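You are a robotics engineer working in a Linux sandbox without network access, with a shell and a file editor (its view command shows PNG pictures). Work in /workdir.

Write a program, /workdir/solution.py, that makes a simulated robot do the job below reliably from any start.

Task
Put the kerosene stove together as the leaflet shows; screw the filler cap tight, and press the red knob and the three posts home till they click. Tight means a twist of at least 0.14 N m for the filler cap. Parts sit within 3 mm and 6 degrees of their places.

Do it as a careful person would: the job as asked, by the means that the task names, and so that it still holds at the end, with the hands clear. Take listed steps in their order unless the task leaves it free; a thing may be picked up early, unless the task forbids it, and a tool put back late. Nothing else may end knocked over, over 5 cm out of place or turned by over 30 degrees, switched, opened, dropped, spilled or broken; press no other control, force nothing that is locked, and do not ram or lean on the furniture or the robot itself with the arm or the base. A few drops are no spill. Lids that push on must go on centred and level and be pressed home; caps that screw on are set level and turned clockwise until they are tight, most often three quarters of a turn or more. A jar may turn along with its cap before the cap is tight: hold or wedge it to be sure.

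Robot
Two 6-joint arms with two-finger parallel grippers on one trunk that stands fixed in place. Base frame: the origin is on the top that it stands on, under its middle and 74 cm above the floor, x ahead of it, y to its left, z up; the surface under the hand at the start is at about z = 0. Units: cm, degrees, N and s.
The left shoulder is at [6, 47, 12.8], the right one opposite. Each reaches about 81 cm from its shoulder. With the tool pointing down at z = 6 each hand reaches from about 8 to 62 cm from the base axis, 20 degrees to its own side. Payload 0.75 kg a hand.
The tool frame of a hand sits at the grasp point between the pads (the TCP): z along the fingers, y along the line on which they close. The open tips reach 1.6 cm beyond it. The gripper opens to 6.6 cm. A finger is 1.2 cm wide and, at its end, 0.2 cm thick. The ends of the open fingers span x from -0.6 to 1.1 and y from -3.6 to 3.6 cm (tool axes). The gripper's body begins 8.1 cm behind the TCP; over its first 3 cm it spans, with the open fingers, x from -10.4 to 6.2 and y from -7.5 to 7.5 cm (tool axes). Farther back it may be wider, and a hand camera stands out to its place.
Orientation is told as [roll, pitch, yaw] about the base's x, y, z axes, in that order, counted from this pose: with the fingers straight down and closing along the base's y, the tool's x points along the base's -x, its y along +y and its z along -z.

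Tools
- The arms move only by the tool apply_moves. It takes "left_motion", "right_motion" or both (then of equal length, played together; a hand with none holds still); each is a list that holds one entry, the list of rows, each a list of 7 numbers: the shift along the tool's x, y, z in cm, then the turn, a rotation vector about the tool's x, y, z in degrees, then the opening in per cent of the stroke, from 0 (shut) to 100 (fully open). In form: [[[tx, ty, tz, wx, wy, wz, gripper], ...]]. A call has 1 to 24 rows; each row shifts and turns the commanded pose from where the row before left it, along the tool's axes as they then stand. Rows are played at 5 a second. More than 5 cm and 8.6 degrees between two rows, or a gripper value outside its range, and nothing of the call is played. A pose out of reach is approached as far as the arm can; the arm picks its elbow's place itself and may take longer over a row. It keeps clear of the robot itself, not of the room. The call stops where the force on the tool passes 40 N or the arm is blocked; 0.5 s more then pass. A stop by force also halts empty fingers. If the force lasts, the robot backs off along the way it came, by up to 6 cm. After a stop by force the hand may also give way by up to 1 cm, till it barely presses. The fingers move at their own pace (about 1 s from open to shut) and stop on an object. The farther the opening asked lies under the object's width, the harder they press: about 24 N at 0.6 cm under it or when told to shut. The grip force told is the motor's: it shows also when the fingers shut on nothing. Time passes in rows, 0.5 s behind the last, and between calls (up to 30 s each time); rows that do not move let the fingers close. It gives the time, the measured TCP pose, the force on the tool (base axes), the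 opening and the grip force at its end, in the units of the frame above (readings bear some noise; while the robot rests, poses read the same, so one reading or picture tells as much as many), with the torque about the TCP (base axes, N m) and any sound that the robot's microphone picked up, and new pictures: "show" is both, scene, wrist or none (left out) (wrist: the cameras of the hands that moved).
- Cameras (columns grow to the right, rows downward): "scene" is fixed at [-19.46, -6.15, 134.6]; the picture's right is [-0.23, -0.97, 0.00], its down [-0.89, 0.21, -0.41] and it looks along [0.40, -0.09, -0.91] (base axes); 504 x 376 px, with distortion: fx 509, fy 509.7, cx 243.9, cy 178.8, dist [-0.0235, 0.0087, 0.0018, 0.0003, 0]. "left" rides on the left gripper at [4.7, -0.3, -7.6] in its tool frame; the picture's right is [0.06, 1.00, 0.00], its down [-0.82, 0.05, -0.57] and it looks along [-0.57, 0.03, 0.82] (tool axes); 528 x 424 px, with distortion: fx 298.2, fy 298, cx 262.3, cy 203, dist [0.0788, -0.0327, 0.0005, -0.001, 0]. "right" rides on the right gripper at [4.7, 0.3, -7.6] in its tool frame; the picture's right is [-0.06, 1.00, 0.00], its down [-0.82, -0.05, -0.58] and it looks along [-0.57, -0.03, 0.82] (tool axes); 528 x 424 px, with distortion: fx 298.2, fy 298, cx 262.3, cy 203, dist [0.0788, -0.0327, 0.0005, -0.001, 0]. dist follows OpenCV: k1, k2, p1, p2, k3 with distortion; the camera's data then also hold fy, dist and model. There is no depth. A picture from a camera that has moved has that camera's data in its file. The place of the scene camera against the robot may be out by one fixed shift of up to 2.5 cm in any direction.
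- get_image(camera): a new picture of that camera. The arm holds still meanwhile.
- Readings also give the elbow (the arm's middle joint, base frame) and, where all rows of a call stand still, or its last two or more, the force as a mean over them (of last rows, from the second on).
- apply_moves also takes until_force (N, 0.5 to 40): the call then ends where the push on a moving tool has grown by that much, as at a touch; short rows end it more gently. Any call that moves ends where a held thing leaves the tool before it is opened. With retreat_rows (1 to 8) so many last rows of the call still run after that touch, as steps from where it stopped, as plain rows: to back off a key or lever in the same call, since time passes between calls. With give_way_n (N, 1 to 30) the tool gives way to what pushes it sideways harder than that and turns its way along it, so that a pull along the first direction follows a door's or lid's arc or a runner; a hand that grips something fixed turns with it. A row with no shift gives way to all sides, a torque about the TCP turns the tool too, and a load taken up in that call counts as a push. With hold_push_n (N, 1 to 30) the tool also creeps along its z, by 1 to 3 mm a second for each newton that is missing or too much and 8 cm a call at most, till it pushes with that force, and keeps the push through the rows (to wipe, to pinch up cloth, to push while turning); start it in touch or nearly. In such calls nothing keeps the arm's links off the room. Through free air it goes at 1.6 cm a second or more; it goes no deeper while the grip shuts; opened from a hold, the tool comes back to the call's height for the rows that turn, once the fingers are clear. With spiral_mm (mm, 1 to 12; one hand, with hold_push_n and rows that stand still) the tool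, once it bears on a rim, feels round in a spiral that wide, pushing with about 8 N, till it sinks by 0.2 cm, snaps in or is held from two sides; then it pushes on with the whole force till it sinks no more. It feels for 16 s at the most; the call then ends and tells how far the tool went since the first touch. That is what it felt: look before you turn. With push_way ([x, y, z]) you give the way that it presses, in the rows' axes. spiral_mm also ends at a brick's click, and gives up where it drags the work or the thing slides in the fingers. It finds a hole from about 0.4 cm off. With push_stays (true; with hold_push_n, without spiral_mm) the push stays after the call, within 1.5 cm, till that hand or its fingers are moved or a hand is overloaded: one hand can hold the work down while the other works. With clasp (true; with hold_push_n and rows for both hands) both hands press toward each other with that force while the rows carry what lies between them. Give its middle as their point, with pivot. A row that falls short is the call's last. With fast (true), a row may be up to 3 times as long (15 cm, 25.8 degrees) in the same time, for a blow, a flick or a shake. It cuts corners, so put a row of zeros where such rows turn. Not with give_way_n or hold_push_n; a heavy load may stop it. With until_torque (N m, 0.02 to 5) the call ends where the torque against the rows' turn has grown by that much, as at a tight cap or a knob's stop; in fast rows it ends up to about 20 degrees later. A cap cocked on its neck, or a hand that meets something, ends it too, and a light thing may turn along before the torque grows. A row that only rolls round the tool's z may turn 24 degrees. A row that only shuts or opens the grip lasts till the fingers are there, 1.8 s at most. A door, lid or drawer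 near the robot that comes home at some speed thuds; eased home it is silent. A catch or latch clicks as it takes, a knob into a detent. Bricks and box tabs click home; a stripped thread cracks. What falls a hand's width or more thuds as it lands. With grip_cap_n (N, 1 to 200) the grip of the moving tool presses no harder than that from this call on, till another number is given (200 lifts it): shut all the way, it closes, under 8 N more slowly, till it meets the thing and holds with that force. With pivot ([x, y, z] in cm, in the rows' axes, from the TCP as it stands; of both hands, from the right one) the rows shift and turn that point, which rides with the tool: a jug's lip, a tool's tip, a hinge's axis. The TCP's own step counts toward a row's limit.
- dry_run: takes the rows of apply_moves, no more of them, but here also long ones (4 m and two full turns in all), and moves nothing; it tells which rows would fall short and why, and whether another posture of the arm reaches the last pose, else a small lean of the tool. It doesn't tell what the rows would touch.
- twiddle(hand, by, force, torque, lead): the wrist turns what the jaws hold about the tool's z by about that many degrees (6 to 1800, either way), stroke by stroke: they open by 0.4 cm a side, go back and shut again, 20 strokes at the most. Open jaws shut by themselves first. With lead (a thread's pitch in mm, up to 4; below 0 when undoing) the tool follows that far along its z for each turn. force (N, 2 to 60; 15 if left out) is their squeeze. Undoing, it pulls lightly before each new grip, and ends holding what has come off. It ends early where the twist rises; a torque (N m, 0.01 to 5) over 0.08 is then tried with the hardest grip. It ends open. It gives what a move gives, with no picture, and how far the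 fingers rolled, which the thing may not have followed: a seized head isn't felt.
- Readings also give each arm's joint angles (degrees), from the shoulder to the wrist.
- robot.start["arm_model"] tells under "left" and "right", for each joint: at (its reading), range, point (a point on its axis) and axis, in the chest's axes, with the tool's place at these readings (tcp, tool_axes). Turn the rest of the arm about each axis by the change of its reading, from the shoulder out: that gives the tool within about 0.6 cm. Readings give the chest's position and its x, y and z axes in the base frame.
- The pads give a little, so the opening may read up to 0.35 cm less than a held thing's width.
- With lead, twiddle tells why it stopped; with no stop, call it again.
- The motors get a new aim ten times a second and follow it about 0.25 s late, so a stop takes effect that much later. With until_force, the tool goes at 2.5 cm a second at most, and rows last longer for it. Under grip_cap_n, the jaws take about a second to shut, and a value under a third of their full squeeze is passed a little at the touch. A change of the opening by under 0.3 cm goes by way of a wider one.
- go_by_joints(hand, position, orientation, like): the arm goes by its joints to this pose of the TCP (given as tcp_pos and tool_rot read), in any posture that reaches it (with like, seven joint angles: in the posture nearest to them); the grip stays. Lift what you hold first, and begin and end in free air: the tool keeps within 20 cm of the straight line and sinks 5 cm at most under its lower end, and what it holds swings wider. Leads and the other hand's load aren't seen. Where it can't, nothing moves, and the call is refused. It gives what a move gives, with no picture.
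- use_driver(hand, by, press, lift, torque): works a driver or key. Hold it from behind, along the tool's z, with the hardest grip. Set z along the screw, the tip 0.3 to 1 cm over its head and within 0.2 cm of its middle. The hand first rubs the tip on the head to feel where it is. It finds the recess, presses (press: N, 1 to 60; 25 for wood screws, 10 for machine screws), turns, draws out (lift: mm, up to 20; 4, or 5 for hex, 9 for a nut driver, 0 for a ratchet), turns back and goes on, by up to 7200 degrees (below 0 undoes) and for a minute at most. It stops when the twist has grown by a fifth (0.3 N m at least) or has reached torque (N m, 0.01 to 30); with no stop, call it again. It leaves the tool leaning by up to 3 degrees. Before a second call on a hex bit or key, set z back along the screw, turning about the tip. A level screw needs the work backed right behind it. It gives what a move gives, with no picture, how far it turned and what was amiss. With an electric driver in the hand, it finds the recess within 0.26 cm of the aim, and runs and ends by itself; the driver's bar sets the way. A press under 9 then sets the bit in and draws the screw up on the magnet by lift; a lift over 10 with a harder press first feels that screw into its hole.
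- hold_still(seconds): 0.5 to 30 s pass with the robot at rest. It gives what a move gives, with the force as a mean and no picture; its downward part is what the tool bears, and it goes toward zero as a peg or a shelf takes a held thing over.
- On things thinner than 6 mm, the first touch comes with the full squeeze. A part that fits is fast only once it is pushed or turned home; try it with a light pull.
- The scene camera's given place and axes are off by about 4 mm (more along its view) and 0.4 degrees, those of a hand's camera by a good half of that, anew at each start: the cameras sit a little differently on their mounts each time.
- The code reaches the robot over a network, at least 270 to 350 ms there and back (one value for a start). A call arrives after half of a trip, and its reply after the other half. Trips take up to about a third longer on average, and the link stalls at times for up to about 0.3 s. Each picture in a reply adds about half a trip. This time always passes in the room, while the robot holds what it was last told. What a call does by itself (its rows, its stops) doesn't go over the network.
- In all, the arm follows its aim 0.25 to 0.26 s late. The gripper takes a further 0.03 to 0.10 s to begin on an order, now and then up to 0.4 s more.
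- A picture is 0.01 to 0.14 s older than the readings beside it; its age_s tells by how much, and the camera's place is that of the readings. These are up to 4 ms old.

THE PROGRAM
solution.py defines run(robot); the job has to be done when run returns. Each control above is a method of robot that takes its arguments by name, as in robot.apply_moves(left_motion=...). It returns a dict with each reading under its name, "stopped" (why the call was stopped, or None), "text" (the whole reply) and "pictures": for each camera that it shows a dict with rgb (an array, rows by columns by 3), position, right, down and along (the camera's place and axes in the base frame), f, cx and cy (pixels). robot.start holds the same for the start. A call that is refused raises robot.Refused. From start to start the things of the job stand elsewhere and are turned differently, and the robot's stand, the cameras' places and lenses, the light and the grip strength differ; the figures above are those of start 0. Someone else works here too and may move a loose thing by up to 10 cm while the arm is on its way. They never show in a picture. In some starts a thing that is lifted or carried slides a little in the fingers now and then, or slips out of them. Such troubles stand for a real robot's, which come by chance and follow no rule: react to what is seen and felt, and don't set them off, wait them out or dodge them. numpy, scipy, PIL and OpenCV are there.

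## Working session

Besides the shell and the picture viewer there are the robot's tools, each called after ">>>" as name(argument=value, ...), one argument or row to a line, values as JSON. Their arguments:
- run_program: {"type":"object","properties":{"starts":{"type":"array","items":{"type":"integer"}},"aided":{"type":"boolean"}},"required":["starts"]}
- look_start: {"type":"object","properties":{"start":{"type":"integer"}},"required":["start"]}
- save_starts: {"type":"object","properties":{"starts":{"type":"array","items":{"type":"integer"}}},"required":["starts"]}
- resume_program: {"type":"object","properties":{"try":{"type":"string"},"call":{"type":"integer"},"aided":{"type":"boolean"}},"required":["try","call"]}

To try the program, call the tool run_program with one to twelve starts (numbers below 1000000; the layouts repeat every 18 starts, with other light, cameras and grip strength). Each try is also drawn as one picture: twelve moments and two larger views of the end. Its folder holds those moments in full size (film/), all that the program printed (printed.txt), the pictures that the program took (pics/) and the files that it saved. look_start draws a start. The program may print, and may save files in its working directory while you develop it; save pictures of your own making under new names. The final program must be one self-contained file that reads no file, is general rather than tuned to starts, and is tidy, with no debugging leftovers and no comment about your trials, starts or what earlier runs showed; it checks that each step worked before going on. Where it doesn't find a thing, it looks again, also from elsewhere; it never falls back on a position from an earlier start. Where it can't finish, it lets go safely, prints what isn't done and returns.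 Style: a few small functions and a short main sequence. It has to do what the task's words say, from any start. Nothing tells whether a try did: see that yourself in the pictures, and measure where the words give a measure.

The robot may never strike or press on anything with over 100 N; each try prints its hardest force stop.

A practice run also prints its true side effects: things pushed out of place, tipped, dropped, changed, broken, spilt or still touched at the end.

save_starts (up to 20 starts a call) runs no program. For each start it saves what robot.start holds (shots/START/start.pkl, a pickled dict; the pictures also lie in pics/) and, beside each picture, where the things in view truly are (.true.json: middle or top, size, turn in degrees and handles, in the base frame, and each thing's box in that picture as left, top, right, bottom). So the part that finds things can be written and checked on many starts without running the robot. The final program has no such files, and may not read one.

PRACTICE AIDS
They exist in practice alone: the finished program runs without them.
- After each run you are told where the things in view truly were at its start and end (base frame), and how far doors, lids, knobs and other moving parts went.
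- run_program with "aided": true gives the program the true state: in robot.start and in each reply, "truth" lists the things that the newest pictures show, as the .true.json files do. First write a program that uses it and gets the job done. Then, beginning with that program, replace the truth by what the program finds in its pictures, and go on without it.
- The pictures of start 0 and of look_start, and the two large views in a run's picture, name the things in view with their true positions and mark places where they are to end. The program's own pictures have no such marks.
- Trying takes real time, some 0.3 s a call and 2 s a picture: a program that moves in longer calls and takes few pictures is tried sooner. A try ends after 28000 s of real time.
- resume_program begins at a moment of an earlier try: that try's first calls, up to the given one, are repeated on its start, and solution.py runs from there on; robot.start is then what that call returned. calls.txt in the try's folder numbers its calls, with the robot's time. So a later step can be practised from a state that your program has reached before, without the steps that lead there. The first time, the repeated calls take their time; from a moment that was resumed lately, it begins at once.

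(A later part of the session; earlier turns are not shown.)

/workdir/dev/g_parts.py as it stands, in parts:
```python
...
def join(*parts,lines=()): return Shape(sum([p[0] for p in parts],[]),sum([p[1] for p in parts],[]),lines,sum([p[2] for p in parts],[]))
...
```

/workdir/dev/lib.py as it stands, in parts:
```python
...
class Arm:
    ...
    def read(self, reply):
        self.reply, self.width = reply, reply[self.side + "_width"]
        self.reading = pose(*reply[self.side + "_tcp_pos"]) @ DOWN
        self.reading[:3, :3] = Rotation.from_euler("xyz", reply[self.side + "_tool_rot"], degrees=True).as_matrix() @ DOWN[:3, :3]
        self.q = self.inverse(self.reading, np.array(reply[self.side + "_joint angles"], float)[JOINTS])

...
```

```bash
cd /workdir && for p in plate shield "wide sleeve" "narrow sleeve" spreader ring; do echo "== $p"; python3 dev/ins.py '016*' "$p" x | cut -c1-220; done; grep -B12 -A25 "fingers missed the narrow" runs/016_start89/log.txt | cut -c1-200
```

```text
== plate

start75 c339 L16.0  trim [-0.05, 0.03] | -0.06 -0.01 0.85 F-0.4 | -0.03 -0.08 0.19 F-0.9 CHK 0.53 0.09 -0. -0.19 CHK 0.55 -0.04 -0.01 0.07 CHK 0.56 0.02 0.1 -0.19
start77 c396 L16.0  trim [0.03, -0.04] | -0.03 0.02 0.95 F-1.1 | 0.22 0.18 0.64 F5.9 XX  not gone home
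start77 c412 L16.0  trim [-0.01, -0.04] | 0.03 0.00 0.95 F0.2 | -0.02 0.01 0.09 F-0.1 CHK 0.55 -0.09 0. 0.04 CHK 0.57 -0.11 -0.03 0.04 CHK 0.61 -0.06 0.08 -0.2
start82 c348 L16.0  trim [-0.03, 0.07] | 0.02 -0.17 0.94 F-1.2 | -0.04 -0.08 0.14 F-0.1 CHK 0.55 -0.06 -0.02 0.13 CHK 0.54 -0. -0.03 0.05 CHK 0.54 -0.05 -0.05 0.12
start84 c430 L8.0  trim [-0.02, 0.04] | 0.07 0.03 1.00 F-0.3 | 0.08 0.19 0.17 F-0.1 CHK 0.52 -0.04 0.02 0.08 CHK 0.5 -0.06 -0.03 0.07 CHK 0.51 -0.08 -0.03 0.17
start86 c345 L24.0  trim [0.02, 0.01] | 0.06 -0.00 0.88 F-0.6 | 0.03 0.08 0.06 F0.5 CHK 0.53 0.02 0.05 -0.16 CHK 0.53 -0.12 0.03 0.06 CHK 0.56 -0.04 0.13 -0.16
start89 c433 L16.0  trim [-0.01, 0.03] | 0.02 -0.09 0.86 F-0.7 | 0.03 0.03 0.11 F0.4 CHK 0.53 0.04 -0.01 0.08 CHK 0.53 0.03 -0.06 0.07 CHK 0.49 -0.03 -0.01 0.07
start90 c344 L24.0  trim [0.07, 0.01] | 0.03 0.06 1.03 F-0.8 | 0.14 0.28 0.64 F5.4 XX  not gone home
start90 c362 L24.0  trim [-0.0, 0.05] | 0.14 0.03 0.89 F0.2 | -0.03 -0.05 0.25 F-0.1 CHK 0.57 -0.05 -0.01 0.06 CHK 0.58 -0.05 -0.06 0.03 CHK 0.55 -0.11 -0.02 0.12
start91 c373 L8.0  trim [-0.01, 0.05] | 0.01 0.02 0.84 F-0.2 | -0.01 -0.00 0.11 F-0.7 CHK 0.52 -0.1 0.08 0.12 CHK 0.53 -0.09 0.04 0.07 CHK 0.53 0. 0.18 -0.15
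== shield

start75 c378 L8.0  trim [0.05, -0.03] | 0.09 -0.01 0.14 F1.2 CHK 0.53 0.01 -0.05 0.08 CHK 0.53 -0. -0.05 0.11 CHK 0.49 -0.02 -0.07 0.08
start77 c442 L8.0  trim [0.03, 0.02] | 0.10 0.08 0.39 F3.3 CHK 0.53 -0.09 0.12 0.1 CHK 0.54 -0.06 0.09 0.08 CHK 0.52 -0.05 0.07 0.07
start82 c396 L8.0  trim [0.02, 0.08] | -0.04 -0.05 0.10 F0.1 CHK 0.5 -0.04 -0.06 0.14 CHK 0.49 0. -0.03 0.18 CHK 0.47 -0.02 -0.1 0.1
start84 c467 L8.0  trim [0.05, -0.01] | -0.01 0.05 0.15 F1.2 CHK 0.47 -0.01 -0.04 0.09 CHK 0.49 -0.04 -0.03 0.09 CHK 0.5 -0.06 -0.07 -0.04
start86 c387 L8.0  trim [0.02, -0.05] | -0.05 0.07 0.11 F0.5 CHK 0.53 -0.01 0.08 0.07 CHK 0.53 -0.01 0.06 0.09 CHK 0.55 -0.06 0.04 0.09
start89 c470 L8.0  trim [0.01, -0.03] | -0.02 0.03 0.12 F-0.1 CHK 0.52 0.09 0. 0.15 CHK 0.48 0.11 0.03 0.14 CHK 0.51 0.08 -0.08 0.12
start90 c397 L8.0  trim [-0.03, 0.01] | 0.11 0.02 0.08 F4.5 CHK 0.57 -0.03 -0.02 0.18 CHK 0.57 0.07 -0.03 0.14 CHK 0.59 0.02 -0.07 0.11
start91 c401 L8.0  trim [0.04, 0.0] | 0.08 0.07 0.29 F4.4 CHK 0.53 -0.04 0.05 0.15 CHK 0.58 0.03 0.09 0.11 CHK 0.51 0.02 -0.02 0.06
== wide sleeve

start75 c420 L8.0  trim [0.01, -0.06] | -0.05 0.11 0.12 F-0.4 CHK 0.74 -0.09 0.03 0.04 CHK 0.72 -0.08 0.06 0.05 CHK 0.73 -0.1 -0.01 0.06
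start77 c475 L8.0  trim [-0.02, -0.04] | -0.01 0.07 0.15 F0.3 CHK 0.76 -0.09 0.03 0.08 CHK 0.72 -0.07 0.06 0.07 CHK 0.75 -0.09 -0. 0.07
start82 c424 L8.0  trim [0.0, 0.03] | 0.20 0.06 0.36 F5.0 XX  not gone home
start82 c439 L8.0  trim [-0.0, 0.03] | -0.06 -0.02 0.26 F0.2 CHK 0.75 0.08 0.15 0.1 CHK 0.71 0.1 0.11 0.1 CHK 0.77 0.02 0.11 0.06
start84 c502 L8.0  trim [0.01, -0.02] | 0.14 0.15 0.37 F5.3 XX  not gone home
start84 c526 L8.0  trim [0.08, -0.01] | 0.31 0.12 0.34 F7.4 XX  not gone home
start84 c538 L8.0  trim [-0.03, -0.01] | 0.09 0.02 0.28 F1.9 CHK 0.67 -0.07 0.04 0.12 CHK 0.65 -0.04 0.1 0.08 CHK 0.67 -0.04 0. 0.04
start86 c432 L16.0  trim [0.06, 0.15] | 0.15 0.09 0.38 F4.6 XX  not gone home
start86 c444 L16.0  trim [0.04, -0.03] | -0.03 0.04 0.15 F0.7 CHK 0.73 -0.06 0.04 0.04 CHK 0.72 -0.07 0.08 0.07 CHK 0.73 -0.07 -0.01 0.08
start89 c509 L8.0  trim [-0.06, 0.01] | -0.10 -0.11 0.08 F-0.6 CHK 0.67 -0.1 -0.02 0.11 CHK 0.63 -0.07 0.04 0.09 CHK 0.64 -0.05 -0.08 0.04
start90 c425 L8.0  trim [-0.04, -0.0] | 0.11 0.10 0.34 F3.5 CHK 0.71 -0.04 -0.05 0.03 CHK 0.7 -0.07 -0.01 0.06 CHK 0.73 -0.05 -0.05 0.01
start91 c435 L16.0  trim [0.02, 0.06] | 0.13 0.15 0.40 F4.4 CHK 0.71 -0.03 -0.05 0.05 CHK 0.67 -0.06 -0. 0.06 CHK 0.7 0. -0.07 0.04
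== narrow sleeve

start75 c488 L8.0  trim [-0.02, -0.02] | 0.02 0.02 1.22 F1.1 | -0.04 0.05 0.25 F0.8 CHK 0.72 -0.04 -0.03 -0. CHK 0.73 -0.08 -0.03 0.04 CHK 0.71 -0.05 0.01 0.05
start77 c550 L8.0  trim [0.03, -0.03] | -0.04 0.00 1.22 F1.5 | -0.04 -0.00 0.21 F1.6 CHK 0.77 -0.05 0.01 0.02 CHK 0.8 -0.07 0. 0.02 CHK 0.76 -0.06 0.03 0.04
start82 c510 L8.0  trim [0.01, 0.04] | 0.07 -0.03 1.20 F0.8 | 0.04 0.01 0.15 F1.1 CHK 0.74 -0.01 -0.01 0.09 CHK 0.76 -0.03 0. 0.08 CHK 0.72 -0.04 0.02 0.09
start84 c573 L16.0  trim [-0.03, -0.07] | -0.02 -0.05 1.21 F1.4 | -0.02 -0.04 0.18 F1.7 CHK 0.69 0.04 -0.01 0.08 CHK 0.7 0.04 -0.05 0.13 CHK 0.68 -0.01 -0.03 0.07
start86 c514 L8.0  trim [0.01, 0.0] | 0.05 -0.00 1.10 F1.4 | 0.01 0.01 0.06 F3.4 CHK 0.76 -0. 0.02 0.08 CHK 0.76 -0.03 0.03 0.03 CHK 0.72 -0.03 0.04 0.08 XX  narrow sleeve XX t where it was
start89 c637 L16.0  trim [0.04, -0.04] | -0.01 -0.03 1.26 F1.1 | -0.06 -0.06 0.21 F1.0 CHK 0.61 -0.02 -0.07 0.09 CHK 0.66 -0.04 -0.01 0.1 CHK 0.6 -0.03 -0. 0.07
start90 c502 L8.0  trim [0.06, -0.01] | 0.00 0.05 1.06 F1.4 | 0.04 0.03 0.11 F2.2 CHK 0.66 -0.04 -0.04 -0.01 CHK 0.68 -0.04 0.01 0.03 CHK 0.68 -0.05 0.03 0.03
start91 c500 L16.0  trim [0.04, 0.02] | -0.03 0.08 1.27 F1.6 | -0.08 0.11 0.09 F2.4 CHK 0.73 0.01 0. 0.07 CHK 0.72 -0.02 -0.02 0.04 CHK 0.7 -0.04 0.02 0.04
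== spreader

start75 c523 L8.0  trim [0.04, -0.03] | -0.11 0.02 0.12 F0.4 CHK 0.69 -0.07 -0.04 -0.04 CHK 0.68 -0.07 0.01 0. CHK 0.62 -0.07 -0.03 -0.05
start77 c586 L16.0  trim [0.06, 0.01] | -0.03 0.03 0.09 F0.9 CHK 0.71 0. -0.04 -0.07 CHK 0.7 -0.03 -0.03 -0.02 CHK 0.66 -0.04 -0.04 -0.03
start82 c546 L8.0  trim [0.04, 0.02] | -0.04 0.02 0.18 F1.2 CHK 0.68 -0.01 0.09 0.02 CHK 0.67 -0.01 0.05 -0.03 CHK 0.65 -0.05 0.09 0.05
start84 c605 L16.0  trim [-0.01, -0.03] | -0.02 0.07 0.16 F0.7 CHK 0.66 -0.01 0.01 0.04 CHK 0.66 -0.02 -0. 0.02 CHK 0.61 -0.05 -0.03 0.07
start86 c545 L8.0  trim [0.01, -0.02] | -0.03 0.01 0.16 F0.0 CHK 0.66 -0.02 0. 0.01 CHK 0.68 -0.04 0. -0.04 CHK 0.63 0. -0.05 0.
start89 c668 L8.0  trim [-0.02, -0.01] | -0.03 -0.05 0.14 F0.7 CHK 0.63 -0.01 -0.04 -0.01 CHK 0.64 -0.03 0. 0. CHK 0.55 -0.03 -0.04 0.01
start90 c540 L16.0  trim [-0.05, 0.0] | 0.00 -0.06 0.16 F0.5 CHK 0.68 -0.02 0.03 -0.07 CHK 0.66 -0.01 0.06 -0.08 CHK 0.6 -0.07 0.05 -0.05
start91 c538 L8.0  trim [-0.01, 0.04] | 0.03 -0.03 0.05 F1.2 CHK 0.66 -0.02 0.01 0.02 CHK 0.63 -0.01 0.04 -0.03 CHK 0.64 -0.05 -0.02 -0.02
== ring

start75 c632 L8.0  trim [-0.0, 0.07] | 0.03 -0.01 0.74 F-1.9 | 0.01 -0.01 0.20 F-2.7 | 0.04 -0.01 0.10 F3.4 CHK 0.64 0.01 -0.02 0.16
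start77 c805 L8.0  trim [-0.03, -0.01] | 0.03 0.03 0.63 F-2.6 | 0.04 0.01 0.48 F-1.8 | 0.00 0.03 0.13 F5.2 CHK 0.66 -0. 0. 0.13
start82 c704 L8.0  trim [-0.05, -0.01] | 0.08 0.03 0.57 F-2.5 | 0.08 0.01 0.13 F-1.6 | 0.05 0.02 -0.03 F3.5 CHK 0.67 0.03 -0.03 0.12
start84 c710 L8.0  trim [0.02, 0.04] | 0.05 -0.02 0.52 F-2.2 | 0.06 -0.03 0.33 F-2.2 | 0.02 -0.01 -0.01 F6.6 CHK 0.64 0.05 -0.06 0.14
start86 c694 L8.0  trim [-0.02, 0.05] | 0.06 -0.01 0.51 F-2.7 | 0.06 0.07 0.31 F-2.6 | 0.13 0.11 -0.06 F6.4 CHK 0.61 0.07 0.03 0.17
start89 c773 L8.0  trim [-0.01, -0.06] | 0.01 0.05 0.63 F-2.3 | 0.06 -0.02 0.34 F-2.4 | 0.08 0.03 0.01 F3.7 CHK 0.61 0.05 -0. 0.09
start90 c641 L8.0  trim [0.03, -0.03] | 0.04 -0.00 0.52 F-2.0 | 0.08 -0.03 0.37 F-1.9 | 0.07 -0.02 0.20 F3.5 CHK 0.63 0.07 -0.01 0.12
[563 1079]    play 2 miss [-0.    0.87 -0.47  0.16  0.59 -0.02] cm [-0.06  0.02 -0.65] w 5.51 F [-0.3, 0.7, -2.3]
[564 1081]    play 3 miss [ 0.06  0.71  0.24  0.1   0.08 -0.03] cm [-0.13  0.03 -0.88] w 6.59 F [1.0, 0.7, -2.4]
[566 1087]    play 20 miss [-0.3  -0.29 -0.09  0.31  0.13 -0.39] cm [-0.1   0.07  0.22] w 6.59 F [-0.2, -1.1, 2.5]
[566 1087] grasp narrow sleeve cost 3.41 lean 8.0 heading 60.15 [38.03 -0.25  0.  ]
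[568 1094]    play 20 miss [ 0.18 -0.31  0.6  -0.17 -0.82 -0.1 ] cm [-0.05  0.14  0.01] w 6.59 F [-1.8, -1.2, 0.0]
[569 1096] found 0.7 208 [ 0.07  0.03  0.02  0.02  0.   -0.  ]
[569 1096] view 126 pre narrow sleeve 0.70
[570 1098]    play 2 miss [-0.16 -0.02  1.02  0.19 -0.48 -0.15] cm [-0.04 -0.22 -0.55] w 6.59 F [0.6, -0.3, 2.7]
[571 1101]    play 3 miss [-0.    0.37 -0.12 -0.17  0.33  0.15] cm [-0.01 -0.12 -0.32] w 6.59 F [-0.7, 0.3, 1.2]
[571 1101] at grip [ 0.15 -0.05  0.3   0.12  0.6   0.11]
[572 1103] closed 0.0 18.0 off [ 0.32 -0.15  0.54  0.45  0.99  0.21]
[573 1106]    play 1 miss [ 0.03  0.14 -0.08 -0.04  0.24  0.04] cm [-0.05 -0.04 -0.11] w 6.59 F [-1.4, -2.4, -0.8]
[573 1106] TROUBLE the fingers missed the narrow sleeve
[574 1107]    play 4 miss [-0.    0.71 -0.39 -0.2   0.56  0.01] cm [ 0.01 -0.11 -0.51] w 6.59 F [-0.8, -0.8, -1.7]
[575 1109]    play 1 miss [-0.02 -0.03 -0.11 -0.02  0.34 -0.03] cm [-0.02 -0.08  0.08] w 6.59 F [-2.5, -5.9, -0.2]
[576 1111]    play 1 miss [-0.03  0.29  0.09 -0.21  0.21  0.03] cm [-0.02  0.09 -0.22] w 6.59 F [-0.7, 0.2, -2.0]
[578 1114]    play 2 miss [-0.03  0.01 -0.22 -0.1   0.06  0.01] cm [0.04 0.05 0.11] w 6.59 F [-0.6, 1.1, -1.1]
[578 1114] grasp narrow sleeve cost 3.43 lean 8.0 heading 60.15 [38.03 -0.17  0.02]
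[580 1118]    play 2 miss [ 0.07  1.41 -0.95 -0.    0.85 -0.17] cm [-0.04  0.06 -0.9 ] w 6.59 F [1.8, 3.0, -1.1]
[581 1119] found 0.12 219 [ 0.78  0.68 -0.    0.   -0.    0.  ]
[581 1119] view 127 pre narrow sleeve 0.12
[581 1119] TROUBLE the narrow sleeve is not where it was
[582 1121]    play 5 miss [-0.02 -0.58  0.78 -0.03 -0.3   0.14] cm [-0.04 -0.12  0.15] w 6.59 F [-4.0, -7.0, -2.3]
[583 1123]    play 1 miss [-0.04  0.03 -0.05  0.08  0.13  0.07] cm [-0.01 -0.03 -0.01] w 6.59 F [2.1, 2.8, 1.3]
[584 1125]    play 1 miss [ 0.15  0.01 -0.19 -0.   -0.02  0.05] cm [ 0.06 -0.09  0.09] w 6.59 F [1.6, 0.6, 0.4]
[586 1127]    play 2 miss [ 0.14  0.02 -0.31 -0.1   0.13  0.08] cm [ 0.04 -0.05  0.15] w 6.59 F [0.9, -0.4, 2.2]
[589 1135]    play 25 miss [ 0.14 -0.8   0.23 -0.01 -0.28  0.46] cm [-0.17  0.13  0.25] w 6.59 F [0.4, -0.1, 2.6]
[592 1139]    play 6 miss [ 0.29 -0.4   0.03  0.05  0.02  0.35] cm [-0.13  0.15  0.18] w 6.59 F [-2.0, 0.2, -2.1]
[595 1143]    play 6 miss [-0.11 -0.05 -0.17  0.07 -0.03 -0.11] cm [ 0.04 -0.02  0.09] w 6.59 F [-0.8, -0.2, -0.6]
[598 1147]    play 6 miss [0.03 0.27 0.05 0.02 0.03 0.27] cm [ 0.03  0.05 -0.14] w 6.59 F [2.5, 1.4, 1.6]
[601 1151]    play 6 miss [ 0.2  -0.3  -0.28 -0.35 -0.08 -0.23] cm [ 0.01 -0.    0.24] w 6.59 F [1.8, 2.8, 1.2]
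[604 1155]    play 6 miss [-0.21  0.02  0.32  0.07  0.1  -0.12] cm [ 0.06 -0.11 -0.12] w 6.59 F [-0.4, 0.4, 0.7]
[607 1159]    play 9 miss [-0.13 -0.01  0.25 -0.3  -0.1   0.02] cm [ 0.18 -0.07 -0.12] w 6.59 F [-0.9, -5.6, -2.6]
[610 1163]    play 5 miss [-0.24 -0.36  0.07  0.09 -0.06 -0.15] cm [ 0.1  -0.14  0.24] w 6.59 F [-1.6, -4.7, -2.5]
[613 1167]    play 5 miss [ 0.04  0.1   0.54 -0.28 -0.3   0.19] cm [ 0.05 -0.04 -0.35] w 6.59 F [1.7, 0.9, 1.2]
[616 1171]    play 7 miss [-0.   -0.4  -0.31  0.4   0.35 -0.2 ] cm [-0.18  0.07  0.46] w 6.59 F [-1.2, -0.3, -0.7]
[619 1176]    play 8 miss [-0.05 -0.01  0.79 -0.06 -0.34  0.28] cm [-0.06 -0.05 -0.38] w 6.59 F [-1.3, -0.1, 0.7]
[620 1177]    fits [(0.54, 0.255, 32, -18)]
```

```bash
cd /workdir && python3 - <<'E'
import re,glob,numpy as np
# measured shifts (base axes) of the three overview looks against the truth, after the spreader
for f in sorted(glob.glob('runs/016*/log.txt')):
    t=open(f).read(); i=t.index('CHECKPOINT',t.rindex(' spreader\n',0,t.index(' post\n'))-30); seg=t[i:t.index(' post\n')]
    true={n:(x,y) for n,x,y,_,_ in eval(re.findall(r'TRUE (.*)',seg)[-1])}; tk=np.array(true['stove tank'])
    print(f.split('/')[1],'yaw',re.findall(r'tank \[.*\] (\S+) ',seg))
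    for n,k in (('plate','burner plate'),('shield','heat shield'),('wide sleeve','wide sleeve'),('narrow sleeve','narrow sleeve'),('spreader','flame spreader')):
        print('   ',n[:6].ljust(6),'true',np.round(np.subtract(true[k],tk),1) if k in true else None,[' '.join(v.split()[:2]) for v in re.findall(r'burner '+n+r' \S+ \d+ \[(.*?)\]',seg)])
E
```

```text
016_start75 yaw ['0.79', '0.74', '0.82']
    plate  true [-0.1  0. ] ['0.16 0.06', '0.24 -0.02', '0.05 0.06']
    shield true [ 0.  -0.1] ['0.08 0.09', '0.05 0.02', '0.18 0.03']
    wide s true [-0.1  0. ] ['-0.08 -0.05', '-0.07 -0.02', '-0.06 -0.08']
    narrow true [-0.1 -0.1] ['0.05 -0.11', '0.06 -0.15', '-0.02 -0.1']
    spread true [ 0.  -0.1] ['-0.01 -0.12', '0. -0.07', '0.02 -0.17']
016_start77 yaw ['1.47', '1.61', '1.6']
    plate  true [-0.1 -0.1] ['-0.04 0.03', '-0.03 -0.02', '-0.09 0.03']
    shield true [-0.1 -0.1] ['-0.13 0.07', '-0.04 0.04', '-0.06 0.04']
    wide s true [ 0.  -0.1] ['-0.06 -0.04', '-0.07 -0.02', '-0.04 -0.08']
    narrow true [ 0.  -0.1] ['-0.08 -0.12', '-0.07 -0.1', '-0.06 -0.1']
    spread true [ 0.  -0.1] ['-0.06 -0.11', '-0.05 -0.05', '-0.01 -0.14']
016_start82 yaw ['-0.36', '-0.32', '-0.47']
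    plate  true [ 0.  -0.1] ['0.14 0.09', '0.11 0.07', '0.09 0.17']
    shield true [ 0.1 -0.1] ['-0.04 -0.13', '-0.1 -0.05', '0.05 -0.13']
    wide s true [-0.1 -0.1] ['-0.14 -0.12', '-0.19 -0.07', '-0.08 -0.11']
    narrow true [0. 0.] ['-0.06 -0.06', '-0.12 -0.01', '-0.05 -0.06']
    spread true [-0.1  0. ] ['-0.14 -0.04', '-0.18 0.', '-0.1 -0.06']
016_start84 yaw ['-0.74', '-0.61', '-1.04']
    plate  true [0. 0.] ['0.13 0.1', '0.13 0.11', '0.13 0.15']
    shield true [ 0.  -0.1] ['0. -0.08', '-0.04 -0.05', '0.02 -0.11']
    wide s true [-0.1  0. ] ['-0.05 0.03', '-0.06 0.04', '-0.01 0.01']
    narrow true [-0.1 -0.1] ['0.06 -0.03', '0. -0.11', '-0.04 0.02']
    spread true [0. 0.] ['-0.02 0.', '-0.03 -0.01', '-0. -0.']
016_start86 yaw ['0.58', '1.08', '0.84']
    plate  true [-0.1  0.1] ['-0.03 0.14', '0.15 -0.01', '-0.06 0.12']
    shield true [0. 0.] ['-0.08 0.17', '-0.11 -0.01', '0.03 0.13']
    wide s true [0. 0.] ['-0.08 0.', '-0.05 -0.03', '-0.03 -0.03']
    narrow true [0. 0.] ['-0.01 0.02', '0.06 -0.02', '-0.02 0.01']
    spread true [0.1 0. ] ['-0.03 -0.03', '0. -0.03', '0.03 -0.09']
016_start89 yaw ['1.1', '0.97', '0.87']
    plate  true [0. 0.] ['0.13 0.15', '0.19 0.15', '0.13 0.21']
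    shield true [0.1 0.1] ['0.01 0.04', '-0.01 0.1', '0.08 -0.01']
    wide s true [ 0.  -0.1] ['-0.03 -0.08', '-0.04 -0.02', '0.04 -0.11']
    narrow true [ 0.  -0.1] ['0.06 -0.07', '0.01 -0.08', '0.17 -0.05']
    spread true [0. 0.] ['-0.01 -0.07', '-0.01 -0.03', '0.02 -0.09']
016_start90 yaw ['1.62', '1.67', '1.59']
    plate  true [0. 0.] ['0.1 0.1', '0.09 0.07', '0.01 0.13']
    shield true [0.1 0. ] ['0.13 0.15', '0.11 0.15', '0.03 0.14']
    wide s true [ 0.  -0.1] ['-0.02 -0.07', '-0.08 -0.04', '-0.04 -0.09']
    narrow true [ 0.  -0.1] ['0.01 -0.06', '-0.08 -0.04', '-0.07 -0.03']
    spread true [-0.1  0. ] ['-0.09 -0.06', '-0.15 0.02', '-0.08 -0.09']
016_start91 yaw ['0.19', '0.34', '0.19']
    plate  true [0.  0.1] ['0.13 0.17', '0.21 0.03', '0.02 0.21']
    shield true [0.1 0.1] ['0.06 0.22', '-0.04 0.09', '-0.02 0.21']
    wide s true [0. 0.] ['-0.01 -0.04', '-0.01 -0.03', '-0.01 -0.07']
    narrow true [0.  0.1] ['0.02 0.05', '0.03 -0.', '-0.04 0.03']
    spread true [0.  0.1] ['-0.03 -0.01', '-0.06 0.02', '-0.03 -0.08']
```

```bash
cd /workdir && wc -l src/*.py && cat src/a_geometry.py src/b_shapes.py src/c_pictures.py
```

```text
   73 src/a_geometry.py
  139 src/b_shapes.py
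  153 src/c_pictures.py
  175 src/d_arm.py
   84 src/e_parts.py
  115 src/f_plan.py
  164 src/g_find.py
  159 src/h_handle.py
  281 src/i_fit.py
   60 src/z_notes.py
 1403 total
"""Puts the kerosene stove together as its leaflet shows.

Parts are found and measured by fitting their edges in the pictures. The arm first calibrates itself on the tank.
Lengths are in cm and angles in degrees; a pose is a 4 x 4 matrix in the base frame.
"""
from contextlib import suppress
from copy import copy
from dataclasses import dataclass, field
from functools import cached_property, reduce
from itertools import accumulate, product

import cv2
import numpy as np
from numpy.linalg import inv, norm
from scipy.optimize import least_squares
from scipy.spatial.transform import Rotation


class Trouble(Exception):
    """A step did not work."""


class OutOfReach(Trouble):
    """The arm cannot take a pose."""


# ---------------------------------------------------------------- poses

DOWN = np.diag([-1.0, 1.0, -1.0, 1.0])


def pose(x=0.0, y=0.0, z=0.0, rx=0.0, ry=0.0, rz=0.0):
    """A shift and a rotation vector as a matrix."""
    T = np.eye(4)
    T[:3, :3], T[:3, 3] = cv2.Rodrigues(np.radians([rx, ry, rz], dtype=float))[0], (x, y, z)
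    return T


def between(A, B):
    """The shift and the rotation vector that lead from A to B, in A's axes."""
    D = inv(A) @ B
    return np.r_[D[:3, 3], Rotation.from_matrix(D[:3, :3]).as_rotvec(degrees=True)]


def apply(T, points):
    return np.asarray(points) @ T[:3, :3].T + T[:3, 3]


def raised(T, height):
    return pose(z=height) @ T


def heading(T):
    return np.degrees(np.arctan2(T[1, 0], T[0, 0]))


def tilt(T):
    return np.degrees(np.arccos(np.clip(T[2, 2], -1, 1)))


def upright(T, z=None):
    return pose(T[0, 3], T[1, 3], T[2, 3] if z is None else z, rz=heading(T))


def polar(radius, angle):
    return radius * np.cos(np.radians(angle)), radius * np.sin(np.radians(angle))


def grid(radius, pitch):
    line = np.arange(-round(radius / pitch), round(radius / pitch) + 1) * pitch
    return np.array([(x, y, 0) for x in line for y in line])


# ---------------------------------------------------------------- shapes

@dataclass
class Shape:
    """The edges of a thing, and the surfaces that can hide them, in its own upright frame."""
    rings: list = field(default_factory=list)   # x, y, z, radius
    walls: list = field(default_factory=list)   # x, y, bottom, radius, height
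    discs: list = field(default_factory=list)   # x, y, z, inner radius, outer radius
    lines: list = field(default_factory=list)   # two end points

    def __add__(self, other):
        return Shape(*(a + b for a, b in zip(vars(self).values(), vars(other).values())))

    def at(self, T):
        def moved(items):
            return [(*apply(T, item[:3]), *item[3:]) for item in items]
        return Shape(moved(self.rings), moved(self.walls), moved(self.discs), [apply(T, ends) for ends in self.lines])

    def edges(self, eye, pitch):
        """Points on the edges and outlines, with the direction of each."""
        points, ways, lines = [], [], list(self.lines)
        for x, y, z, r in self.rings:
            a = np.linspace(0, 2 * np.pi, int(np.clip(2 * np.pi * r / pitch, 14, 110)), endpoint=False)
            points.append(np.c_[x + r * np.cos(a), y + r * np.sin(a), z + 0 * a])
            ways.append(np.c_[-np.sin(a), np.cos(a), 0 * a])
        for x, y, z, r, height in self.walls:
            toward = np.arctan2(eye[1] - y, eye[0] - x)
            aside = np.arccos(r / max(np.hypot(eye[0] - x, eye[1] - y), r))
            for a in (toward - aside, toward + aside):
                lines.append([(x + r * np.cos(a), y + r * np.sin(a), top) for top in (z, z + height)])
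        for a, b in np.array(lines, float):
            n = int(np.clip(norm(b - a) / pitch, 2, 40))
            points.append(a + np.outer((np.arange(n) + 0.5) / n, b - a))
            ways.append(np.tile((b - a) / norm(b - a), (n, 1)))
        return np.vstack(points), np.vstack(ways)

    def hides(self, points, eye):
        ray = eye - points
        length, flat = norm(ray, axis=1), (ray[:, :2] ** 2).sum(1) + 1e-9
        hidden = np.zeros(len(points), bool)
        for x, y, z, r, height in self.walls:
            offset = points[:, :2] - (x, y)
            along = (offset * ray[:, :2]).sum(1)
            square = along ** 2 - flat * ((offset ** 2).sum(1) - (r - 0.02) ** 2)
            for side in (-1, 1):
                t = (side * np.sqrt(np.maximum(square, 0)) - along) / flat
                level = points[:, 2] + t * ray[:, 2] - z
                hidden |= (square > 0) & (t * length > 0.08) & (t < 1) & (level > -0.01) & (level < height)
        for x, y, z, inner, outer in self.discs:
            t = (z - points[:, 2]) / (ray[:, 2] + 1e-9)
            r = norm(points[:, :2] + t[:, None] * ray[:, :2] - (x, y), axis=1)
            hidden |= (t * length > 0.05) & (t < 1) & (r > inner) & (r < outer)
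        return hidden

    def size(self):
        """The radius and the height of an upright cylinder round it."""
        return max(np.hypot(x, y) + r for x, y, _, r in self.rings), max(ring[2] for ring in self.rings)

    def surface(self):
        """Points over the outside, to keep clear of."""
        points = [np.linspace(a, b, 8) for a, b in self.lines]
        for x, y, z, r, height in self.walls:
            angles = np.linspace(0, 360, int(4 + 4 * r), endpoint=False)
            for level in np.arange(z + height, z - 0.01, -2.0):
                points.append(np.c_[np.transpose(polar(r, angles)) + (x, y), level + 0 * angles])
        return np.vstack(points)


def rod(r, bottom, top):
    return Shape([(0, 0, bottom, r), (0, 0, top, r)], [(0, 0, bottom, r, top - bottom)], [(0, 0, top, 0, r - 0.03)])


def pipe(r, bore, bottom, top):
    return Shape([(0, 0, bottom, r), (0, 0, top, r), (0, 0, top, bore)], [(0, 0, bottom, r, top - bottom)],
                 [(0, 0, top, bore + 0.03, r - 0.03)])


def sleeve(r, bore, top):
    return pipe(r, bore, 0, top) + Shape([(0, 0, 0, bore)], [(0, 0, 0, bore, top)])


def socket(r, top):
    return pipe(r, 0.63, 5, top - 0.01) + Shape(discs=[(0, 0, top - 0.2, 0, r)])


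def copies(shape, places):
    return sum((shape.at(place) for place in places), Shape())


def around(radius, angles, z=0.0):
    return [pose(*polar(radius, angle), z, rz=angle) for angle in angles]


WICK_ANGLES, POST_ANGLES, NECK_ANGLE, SPINDLE_ANGLE = range(30, 360, 60), (60, 180, 300), 120, 240
TANK = (Shape([(0, 0, 4.95, 9.62), (0, 0, 0.5, 9.85)], [(0, 0, 0, 9.62, 4.95)], [(0, 0, 4.9, 0, 9.6)])
        + rod(1.41, 5, 8.53)
        + copies(socket(0.95, 6.8), around(3.4, WICK_ANGLES))
        + copies(socket(0.98, 6.2), around(8.1, POST_ANGLES))
        + copies(rod(1.24, 5, 5.15) + rod(0.99, 5.15, 6.25), around(7.9, [NECK_ANGLE]))
        + copies(rod(0.8, 5, 5.38) + rod(0.28, 5.38, 6.36), around(7.9, [SPINDLE_ANGLE])))
TUBE = rod(0.59, 0, 4.3) + rod(0.5, 4.3, 4.87) + Shape([(0, 0, 5.08, 0.3)])
POST = rod(0.6, 0.1, 12.2) + rod(0.375, 12.2, 13.15) + Shape([(0, 0, 13.35, 0.17)])
PLATE = (pipe(6.45, 6.15, 0, 0.7) + rod(1.89, 0.25, 2.0)
         + Shape([(0, 0, 0.6, 4.7), (0, 0, 0.6, 5.0)], discs=[(0, 0, 0.25, 0, 6.45)])
         + copies(Shape([(0, 0, 0.25, 0.73)]), around(3.4, WICK_ANGLES)))
SPREADER = Shape([(0, 0, 0.88, 2.8), (0, 0, 1.0, 2.68), (0, 0, 1.0, 0.79), (0, 0, 2.4, 0.66)],
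                 [(0, 0, 1.0, 0.79, 1.2), (0, 0, 0.6, 2.78, 0.25)], [(0, 0, 1.0, 0, 2.65), (0, 0, 2.4, 0, 0.63)])
FIN = Shape(lines=[[(4.2, y, 2.35), (9.3, y, 2.35)] for y in (-0.19, 0.19)])
RING = (sleeve(9.5, 6.52, 0.3) + copies(FIN, around(0, (0, 120, 240)))
        + copies(Shape([(0, 0, 0.3, 0.46)]), around(8.1, POST_ANGLES)))
TUBE_HOLES = [pose(x, y, 0.5) for x, y in ((-4.5, -7.5), (-4.5, -2.5), (0, -2.5), (-4.5, 2.5), (0, 2.5), (-4.5, 7.5))]
POST_HOLES = [pose(5, y, 0.5) for y in (-6, 0, 6)]
CORNERS = [(-6.5, -9.5, 2.15), (7, -9.5, 2.15), (7, 9.5, 2.15), (-6.5, 9.5, 2.15)]
RACK = (Shape(lines=[[CORNERS[i - 1], CORNERS[i]] for i in range(4)])
        + copies(Shape([(0, 0, 1.65, 0.71)], discs=[(0, 0, 1.64, 0, 3)]), TUBE_HOLES + POST_HOLES))
ARM_BASE = rod(10.3, 0, 0.8) + rod(7, 0, 8) + rod(5.5, 8, 16)


def finger_edges(width):
    corners = [(1.4, 2.61, -2.25), (0.89, 0, 1.58), (-0.16, 0, 1.58), (-1.95, 0.5, -3.25)]
    return Shape(lines=[[(x, side * (y + width / 2), z) for x, y, z in corners[i:i + 2]]
                        for side in (-1, 1) for i in range(3)])


def finger_gap(points, width):
    """About how far points in the tool frame are from the fingers."""
    x, y, back = points[..., 0], abs(points[..., 1]) - width / 2, 1.58 - points[..., 2]
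    near = np.interp(back, (0, 3.8, 5.6, 6.5), (0.9, 1.4, 2.2, 2.95))
    return np.max([-back, back - 10, x - near, np.maximum(-0.16 - 0.37 * back, -3) - x,
                   0.1 * back - y, 0.83 * (y - np.minimum(0.1 + 0.68 * back, 4.2))], axis=0)


def body_gap(points, width):
    """About how far points in the tool frame are from the gripper's body and camera."""
    boxes = (((1.35, 0, -12), (4.85, max(5.5, 4.2 + width / 2), 3.9)), ((-7, 0, -11), (3.4, 3.5, 2.9)),
             ((4.7, 0, -9), (1.7, 2.2, 1.8)))
    return np.min([(abs(points - middle) - half).max(-1) for middle, half in boxes], axis=0)


# ---------------------------------------------------------------- pictures

LYING = (0.5, 0.5, 0.06, 0.15, 0.15, 3.0)   # how far the pose of a thing on the table may differ from a guess


class View:
    """A picture, with the camera's pose and with the pixels that the fingers leave free."""

    def __init__(self, picture):
        self.rgb = picture["rgb"]
        self.focal, self.centre = np.array([picture["f"], picture["fy"]]), np.array([picture["cx"], picture["cy"]])
        self.distortion = np.array(picture["dist"], float)
        self.pose = pose(*picture["position"])
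        self.pose[:3, :3] = Rotation.from_matrix(np.transpose([picture[k] for k in ("right", "down", "along")])).as_matrix()
        soft = cv2.GaussianBlur(np.log(self.rgb.astype(np.float32) + 25), (0, 0), 0.9)
        self.slopes = [cv2.Sobel(soft, -1, dx, 1 - dx, scale=1 / 8) for dx in (1, 0)]
        self.free = np.ones(self.rgb.shape[:2], bool)

    def rays(self, pixels):
        lens = np.array([[self.focal[0], 0, self.centre[0]], [0, self.focal[1], self.centre[1]], [0, 0, 1]])
        flat = cv2.undistortPoints(np.reshape(pixels, (-1, 1, 2)).astype(float), lens, self.distortion)[:, 0]
        return np.c_[flat, np.ones(len(flat))] @ self.pose[:3, :3].T

    def mask(self, hides):
        """Leaves out the pixels whose rays, from the camera on, a function calls hidden."""
        height, breadth = self.free.shape
        hidden = hides(self.pose[:3, 3], self.rays(np.mgrid[1.5:breadth:4, 1.5:height:4].T))
        hidden = cv2.dilate(hidden.reshape(height // 4, -1).astype(np.uint8), np.ones((3, 3), np.uint8))
        self.free &= cv2.resize(hidden, (breadth, height), interpolation=cv2.INTER_NEAREST) == 0

    def mask_fingers(self, tool, width):
        def hides(eye, rays):
            eye, rays = apply(inv(tool), eye), rays @ tool[:3, :3]
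            return np.any([finger_gap(eye + rays * (z - eye[2]) / rays[:, 2:], width) < 0.05 for z in np.arange(1.57, -6.8, -0.3)], 0)
        self.mask(hides)

    def mask_shape(self, shape, T):
        self.mask(lambda eye, rays: shape.hides(apply(inv(T), eye + 40 * rays), apply(inv(T), eye)))

    def unmasked(self):
        view = copy(self)
        view.free = np.ones_like(self.free)
        return view

    def pixels(self, points):
        local = apply(inv(self.pose), points)
        x, y = (np.clip(local[..., i] / np.maximum(local[..., 2], 0.5), -1.3, 1.3) for i in (0, 1))
        k1, k2, p1, p2, k3 = self.distortion
        r2 = x * x + y * y
        k = 1 + r2 * (k1 + r2 * (k2 + r2 * k3))
        bent = [x * k + 2 * p1 * x * y + p2 * (r2 + 2 * x * x), y * k + p1 * (r2 + 2 * y * y) + 2 * p2 * x * y]
        return np.stack(bent, -1) * self.focal + self.centre

    def lookup(self, pixels):
        """Row and column of each pixel, and whether the picture shows it."""
        height, breadth = self.free.shape
        u, v = (np.clip(np.rint(pixels[..., i]).astype(int), 2, n - 3) for i, n in enumerate((breadth, height)))
        return v, u, (u > 2) & (v > 2) & (u < breadth - 3) & (v < height - 3) & self.free[v, u]

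    def outline(self, shape, T, others=(), pitch=0.25):
        """The edge points of a shape that nothing hides, and the normal of each in the picture."""
        points, ways = shape.edges(apply(inv(T), self.pose[:3, 3]), pitch)
        points, ways = apply(T, points), ways @ T[:3, :3].T
        for cover, place in ((shape, T), *others):
            shown = ~cover.hides(apply(inv(place), points), apply(inv(place), self.pose[:3, 3]))
            points, ways = points[shown], ways[shown]
        along = self.pixels(points + 0.01 * ways) - self.pixels(points)
        return points, along[:, ::-1] * (1, -1) / (norm(along, axis=1, keepdims=True) + 1e-9)

    def nearest_edges(self, pixels, normals, reach):
        """How far along each normal the nearest clear edge lies, and how clear it is."""
        steps = np.arange(-np.ceil(2.5 * reach) - 1, np.ceil(2.5 * reach) + 1.1, 0.5)
        spots = (pixels[:, None] + steps[:, None] * normals[:, None]).astype(np.float32)
        slopes = [cv2.remap(slope, spots, None, cv2.INTER_LINEAR) for slope in self.slopes]
        strength = edge_strength(*slopes, normals[:, :1, None], normals[:, 1:, None])
        before, here, after = strength[:, :-2], strength[:, 1:-1], strength[:, 2:]
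        clear = (here > before) * (here >= after) * here / (here + 0.04)
        best = np.arange(len(pixels)), np.argmax(clear * np.exp(-0.5 * (steps[1:-1] / reach) ** 2), axis=1)
        fine = 0.25 * (before - after)[best] / np.minimum((before - 2 * here + after)[best], -1e-9)
        return steps[best[1] + 1] + np.clip(fine, -0.25, 0.25), clear[best]

    @cached_property
    def edge_maps(self):
        """For twelve directions: how much stronger the edges near each pixel are along it than across it."""
        maps = [edge_strength(*self.slopes, *np.float32(polar(1, a))) for a in range(0, 180, 15)]
        wide = np.array([cv2.GaussianBlur(cv2.dilate(m / (m + 0.04), np.ones((5, 5))), (0, 0), 1.2) for m in maps])
        return wide - np.roll(wide, 6, axis=0)

    def votes(self, shape, T, shifts, others=(), pitch=0.5):
        """For each shift of a shape: the edge strength under its outline, and the share of it that is in sight."""
        points, normals = self.outline(shape, T, others, pitch)
        direction = np.rint(np.arctan2(normals[:, 1], normals[:, 0]) * 12 / np.pi).astype(int) % 12
        v, u, shown = self.lookup(self.pixels(points + shifts[:, None]))
        return np.array([(self.edge_maps[direction, v, u] * shown).sum(1), shown.sum(1)]) / (len(points) + 1)

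    def share(self, points):
        return self.lookup(self.pixels(points))[2].mean()


def edge_strength(dx, dy, nx, ny):
    return np.sqrt(np.maximum(((dx * nx + dy * ny) ** 2 - 2 * (dx * ny - dy * nx) ** 2).sum(-1), 0))


@dataclass
class Fit:
    pose: np.ndarray
    score: float            # the share of the visible outline that lies on clear edges
    points: int
    weight: np.ndarray      # the inverse covariance of the pose


def fit(views, shape, guess, spread, others=(), start=None, pivot=np.eye(4), reaches=(4, 3, 2, 1.5, 1, 1)):
    """Slides a shape onto the edges in the views. Spread says how far it may shift and turn in the pivot's frame."""
    T, prior = guess if start is None else start, np.diag(1 / np.square(spread))
    for reach in reaches:
        slopes, offsets, clear = np.zeros((0, 6)), np.zeros(0), np.zeros(0)
        frame = T @ pivot
        for view in views:
            points, normals = view.outline(shape, T, others)
            shown = view.lookup(view.pixels(points))[2]
            if shown.any():
                points, normals, pixels = points[shown], normals[shown], view.pixels(points[shown])
                nudged = [view.pixels(apply(frame @ pose(*e) @ inv(frame), points)) for e in 0.01 * np.eye(6)]
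                slopes = np.r_[slopes, 100 * ((nudged - pixels) * normals).sum(-1).T]
                offsets, clear = np.c_[np.array([offsets, clear]), view.nearest_edges(pixels, normals, reach)]
        step = np.zeros(6)
        for _ in range(3):
            trust = clear / (1 + ((offsets - slopes @ step) / (0.6 * reach)) ** 2) ** 2 / 4
            weight = slopes.T @ (slopes * trust[:, None])
            step = np.linalg.solve(weight + prior, slopes.T @ (trust * offsets) - prior @ between(guess @ pivot, frame))
        T = frame @ pose(*step) @ inv(pivot)
    return Fit(T, (clear * np.exp(-0.5 * offsets ** 2)).sum() / (len(clear) + 3), len(clear), weight)


def support(views, shape, T, shifts, others=(), pitch=0.5):
    """How well the views bear out each shift of a shape. What only one of them shows counts for less."""
    strength, share = sum((view.votes(shape, T, shifts, others, pitch) for view in views), np.zeros((2, len(shifts))))
    return strength / (share + min(0.25 * len(views), 1) + 1e-9)


def likeliest(views, shape, poses, shifts, others, pitch):
    """Each pose with its best shift, those first that the views bear out best."""
    scores = np.array([support(views, shape, T, shifts, others, pitch) for T in poses])
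    return [pose(*shifts[np.argmax(scores[i])]) @ poses[i] for i in np.argsort(-scores.max(1))]


def search(views, shape, guess, radius, turns=(0,), others=(), spread=LYING):
    """The best fit of a shape among level shifts and turns of a guess."""
    shifts = grid(radius, max(0.012 * min(norm(view.pose[:3, 3] - guess[:3, 3]) for view in views), radius / 25))
    starts = likeliest(views, shape, [guess @ pose(rz=angle) for angle in turns], shifts, others, 0.5 + radius / 10)
    return max((fit(views, shape, start, spread, others) for start in starts[:3]), key=lambda found: found.score)
```

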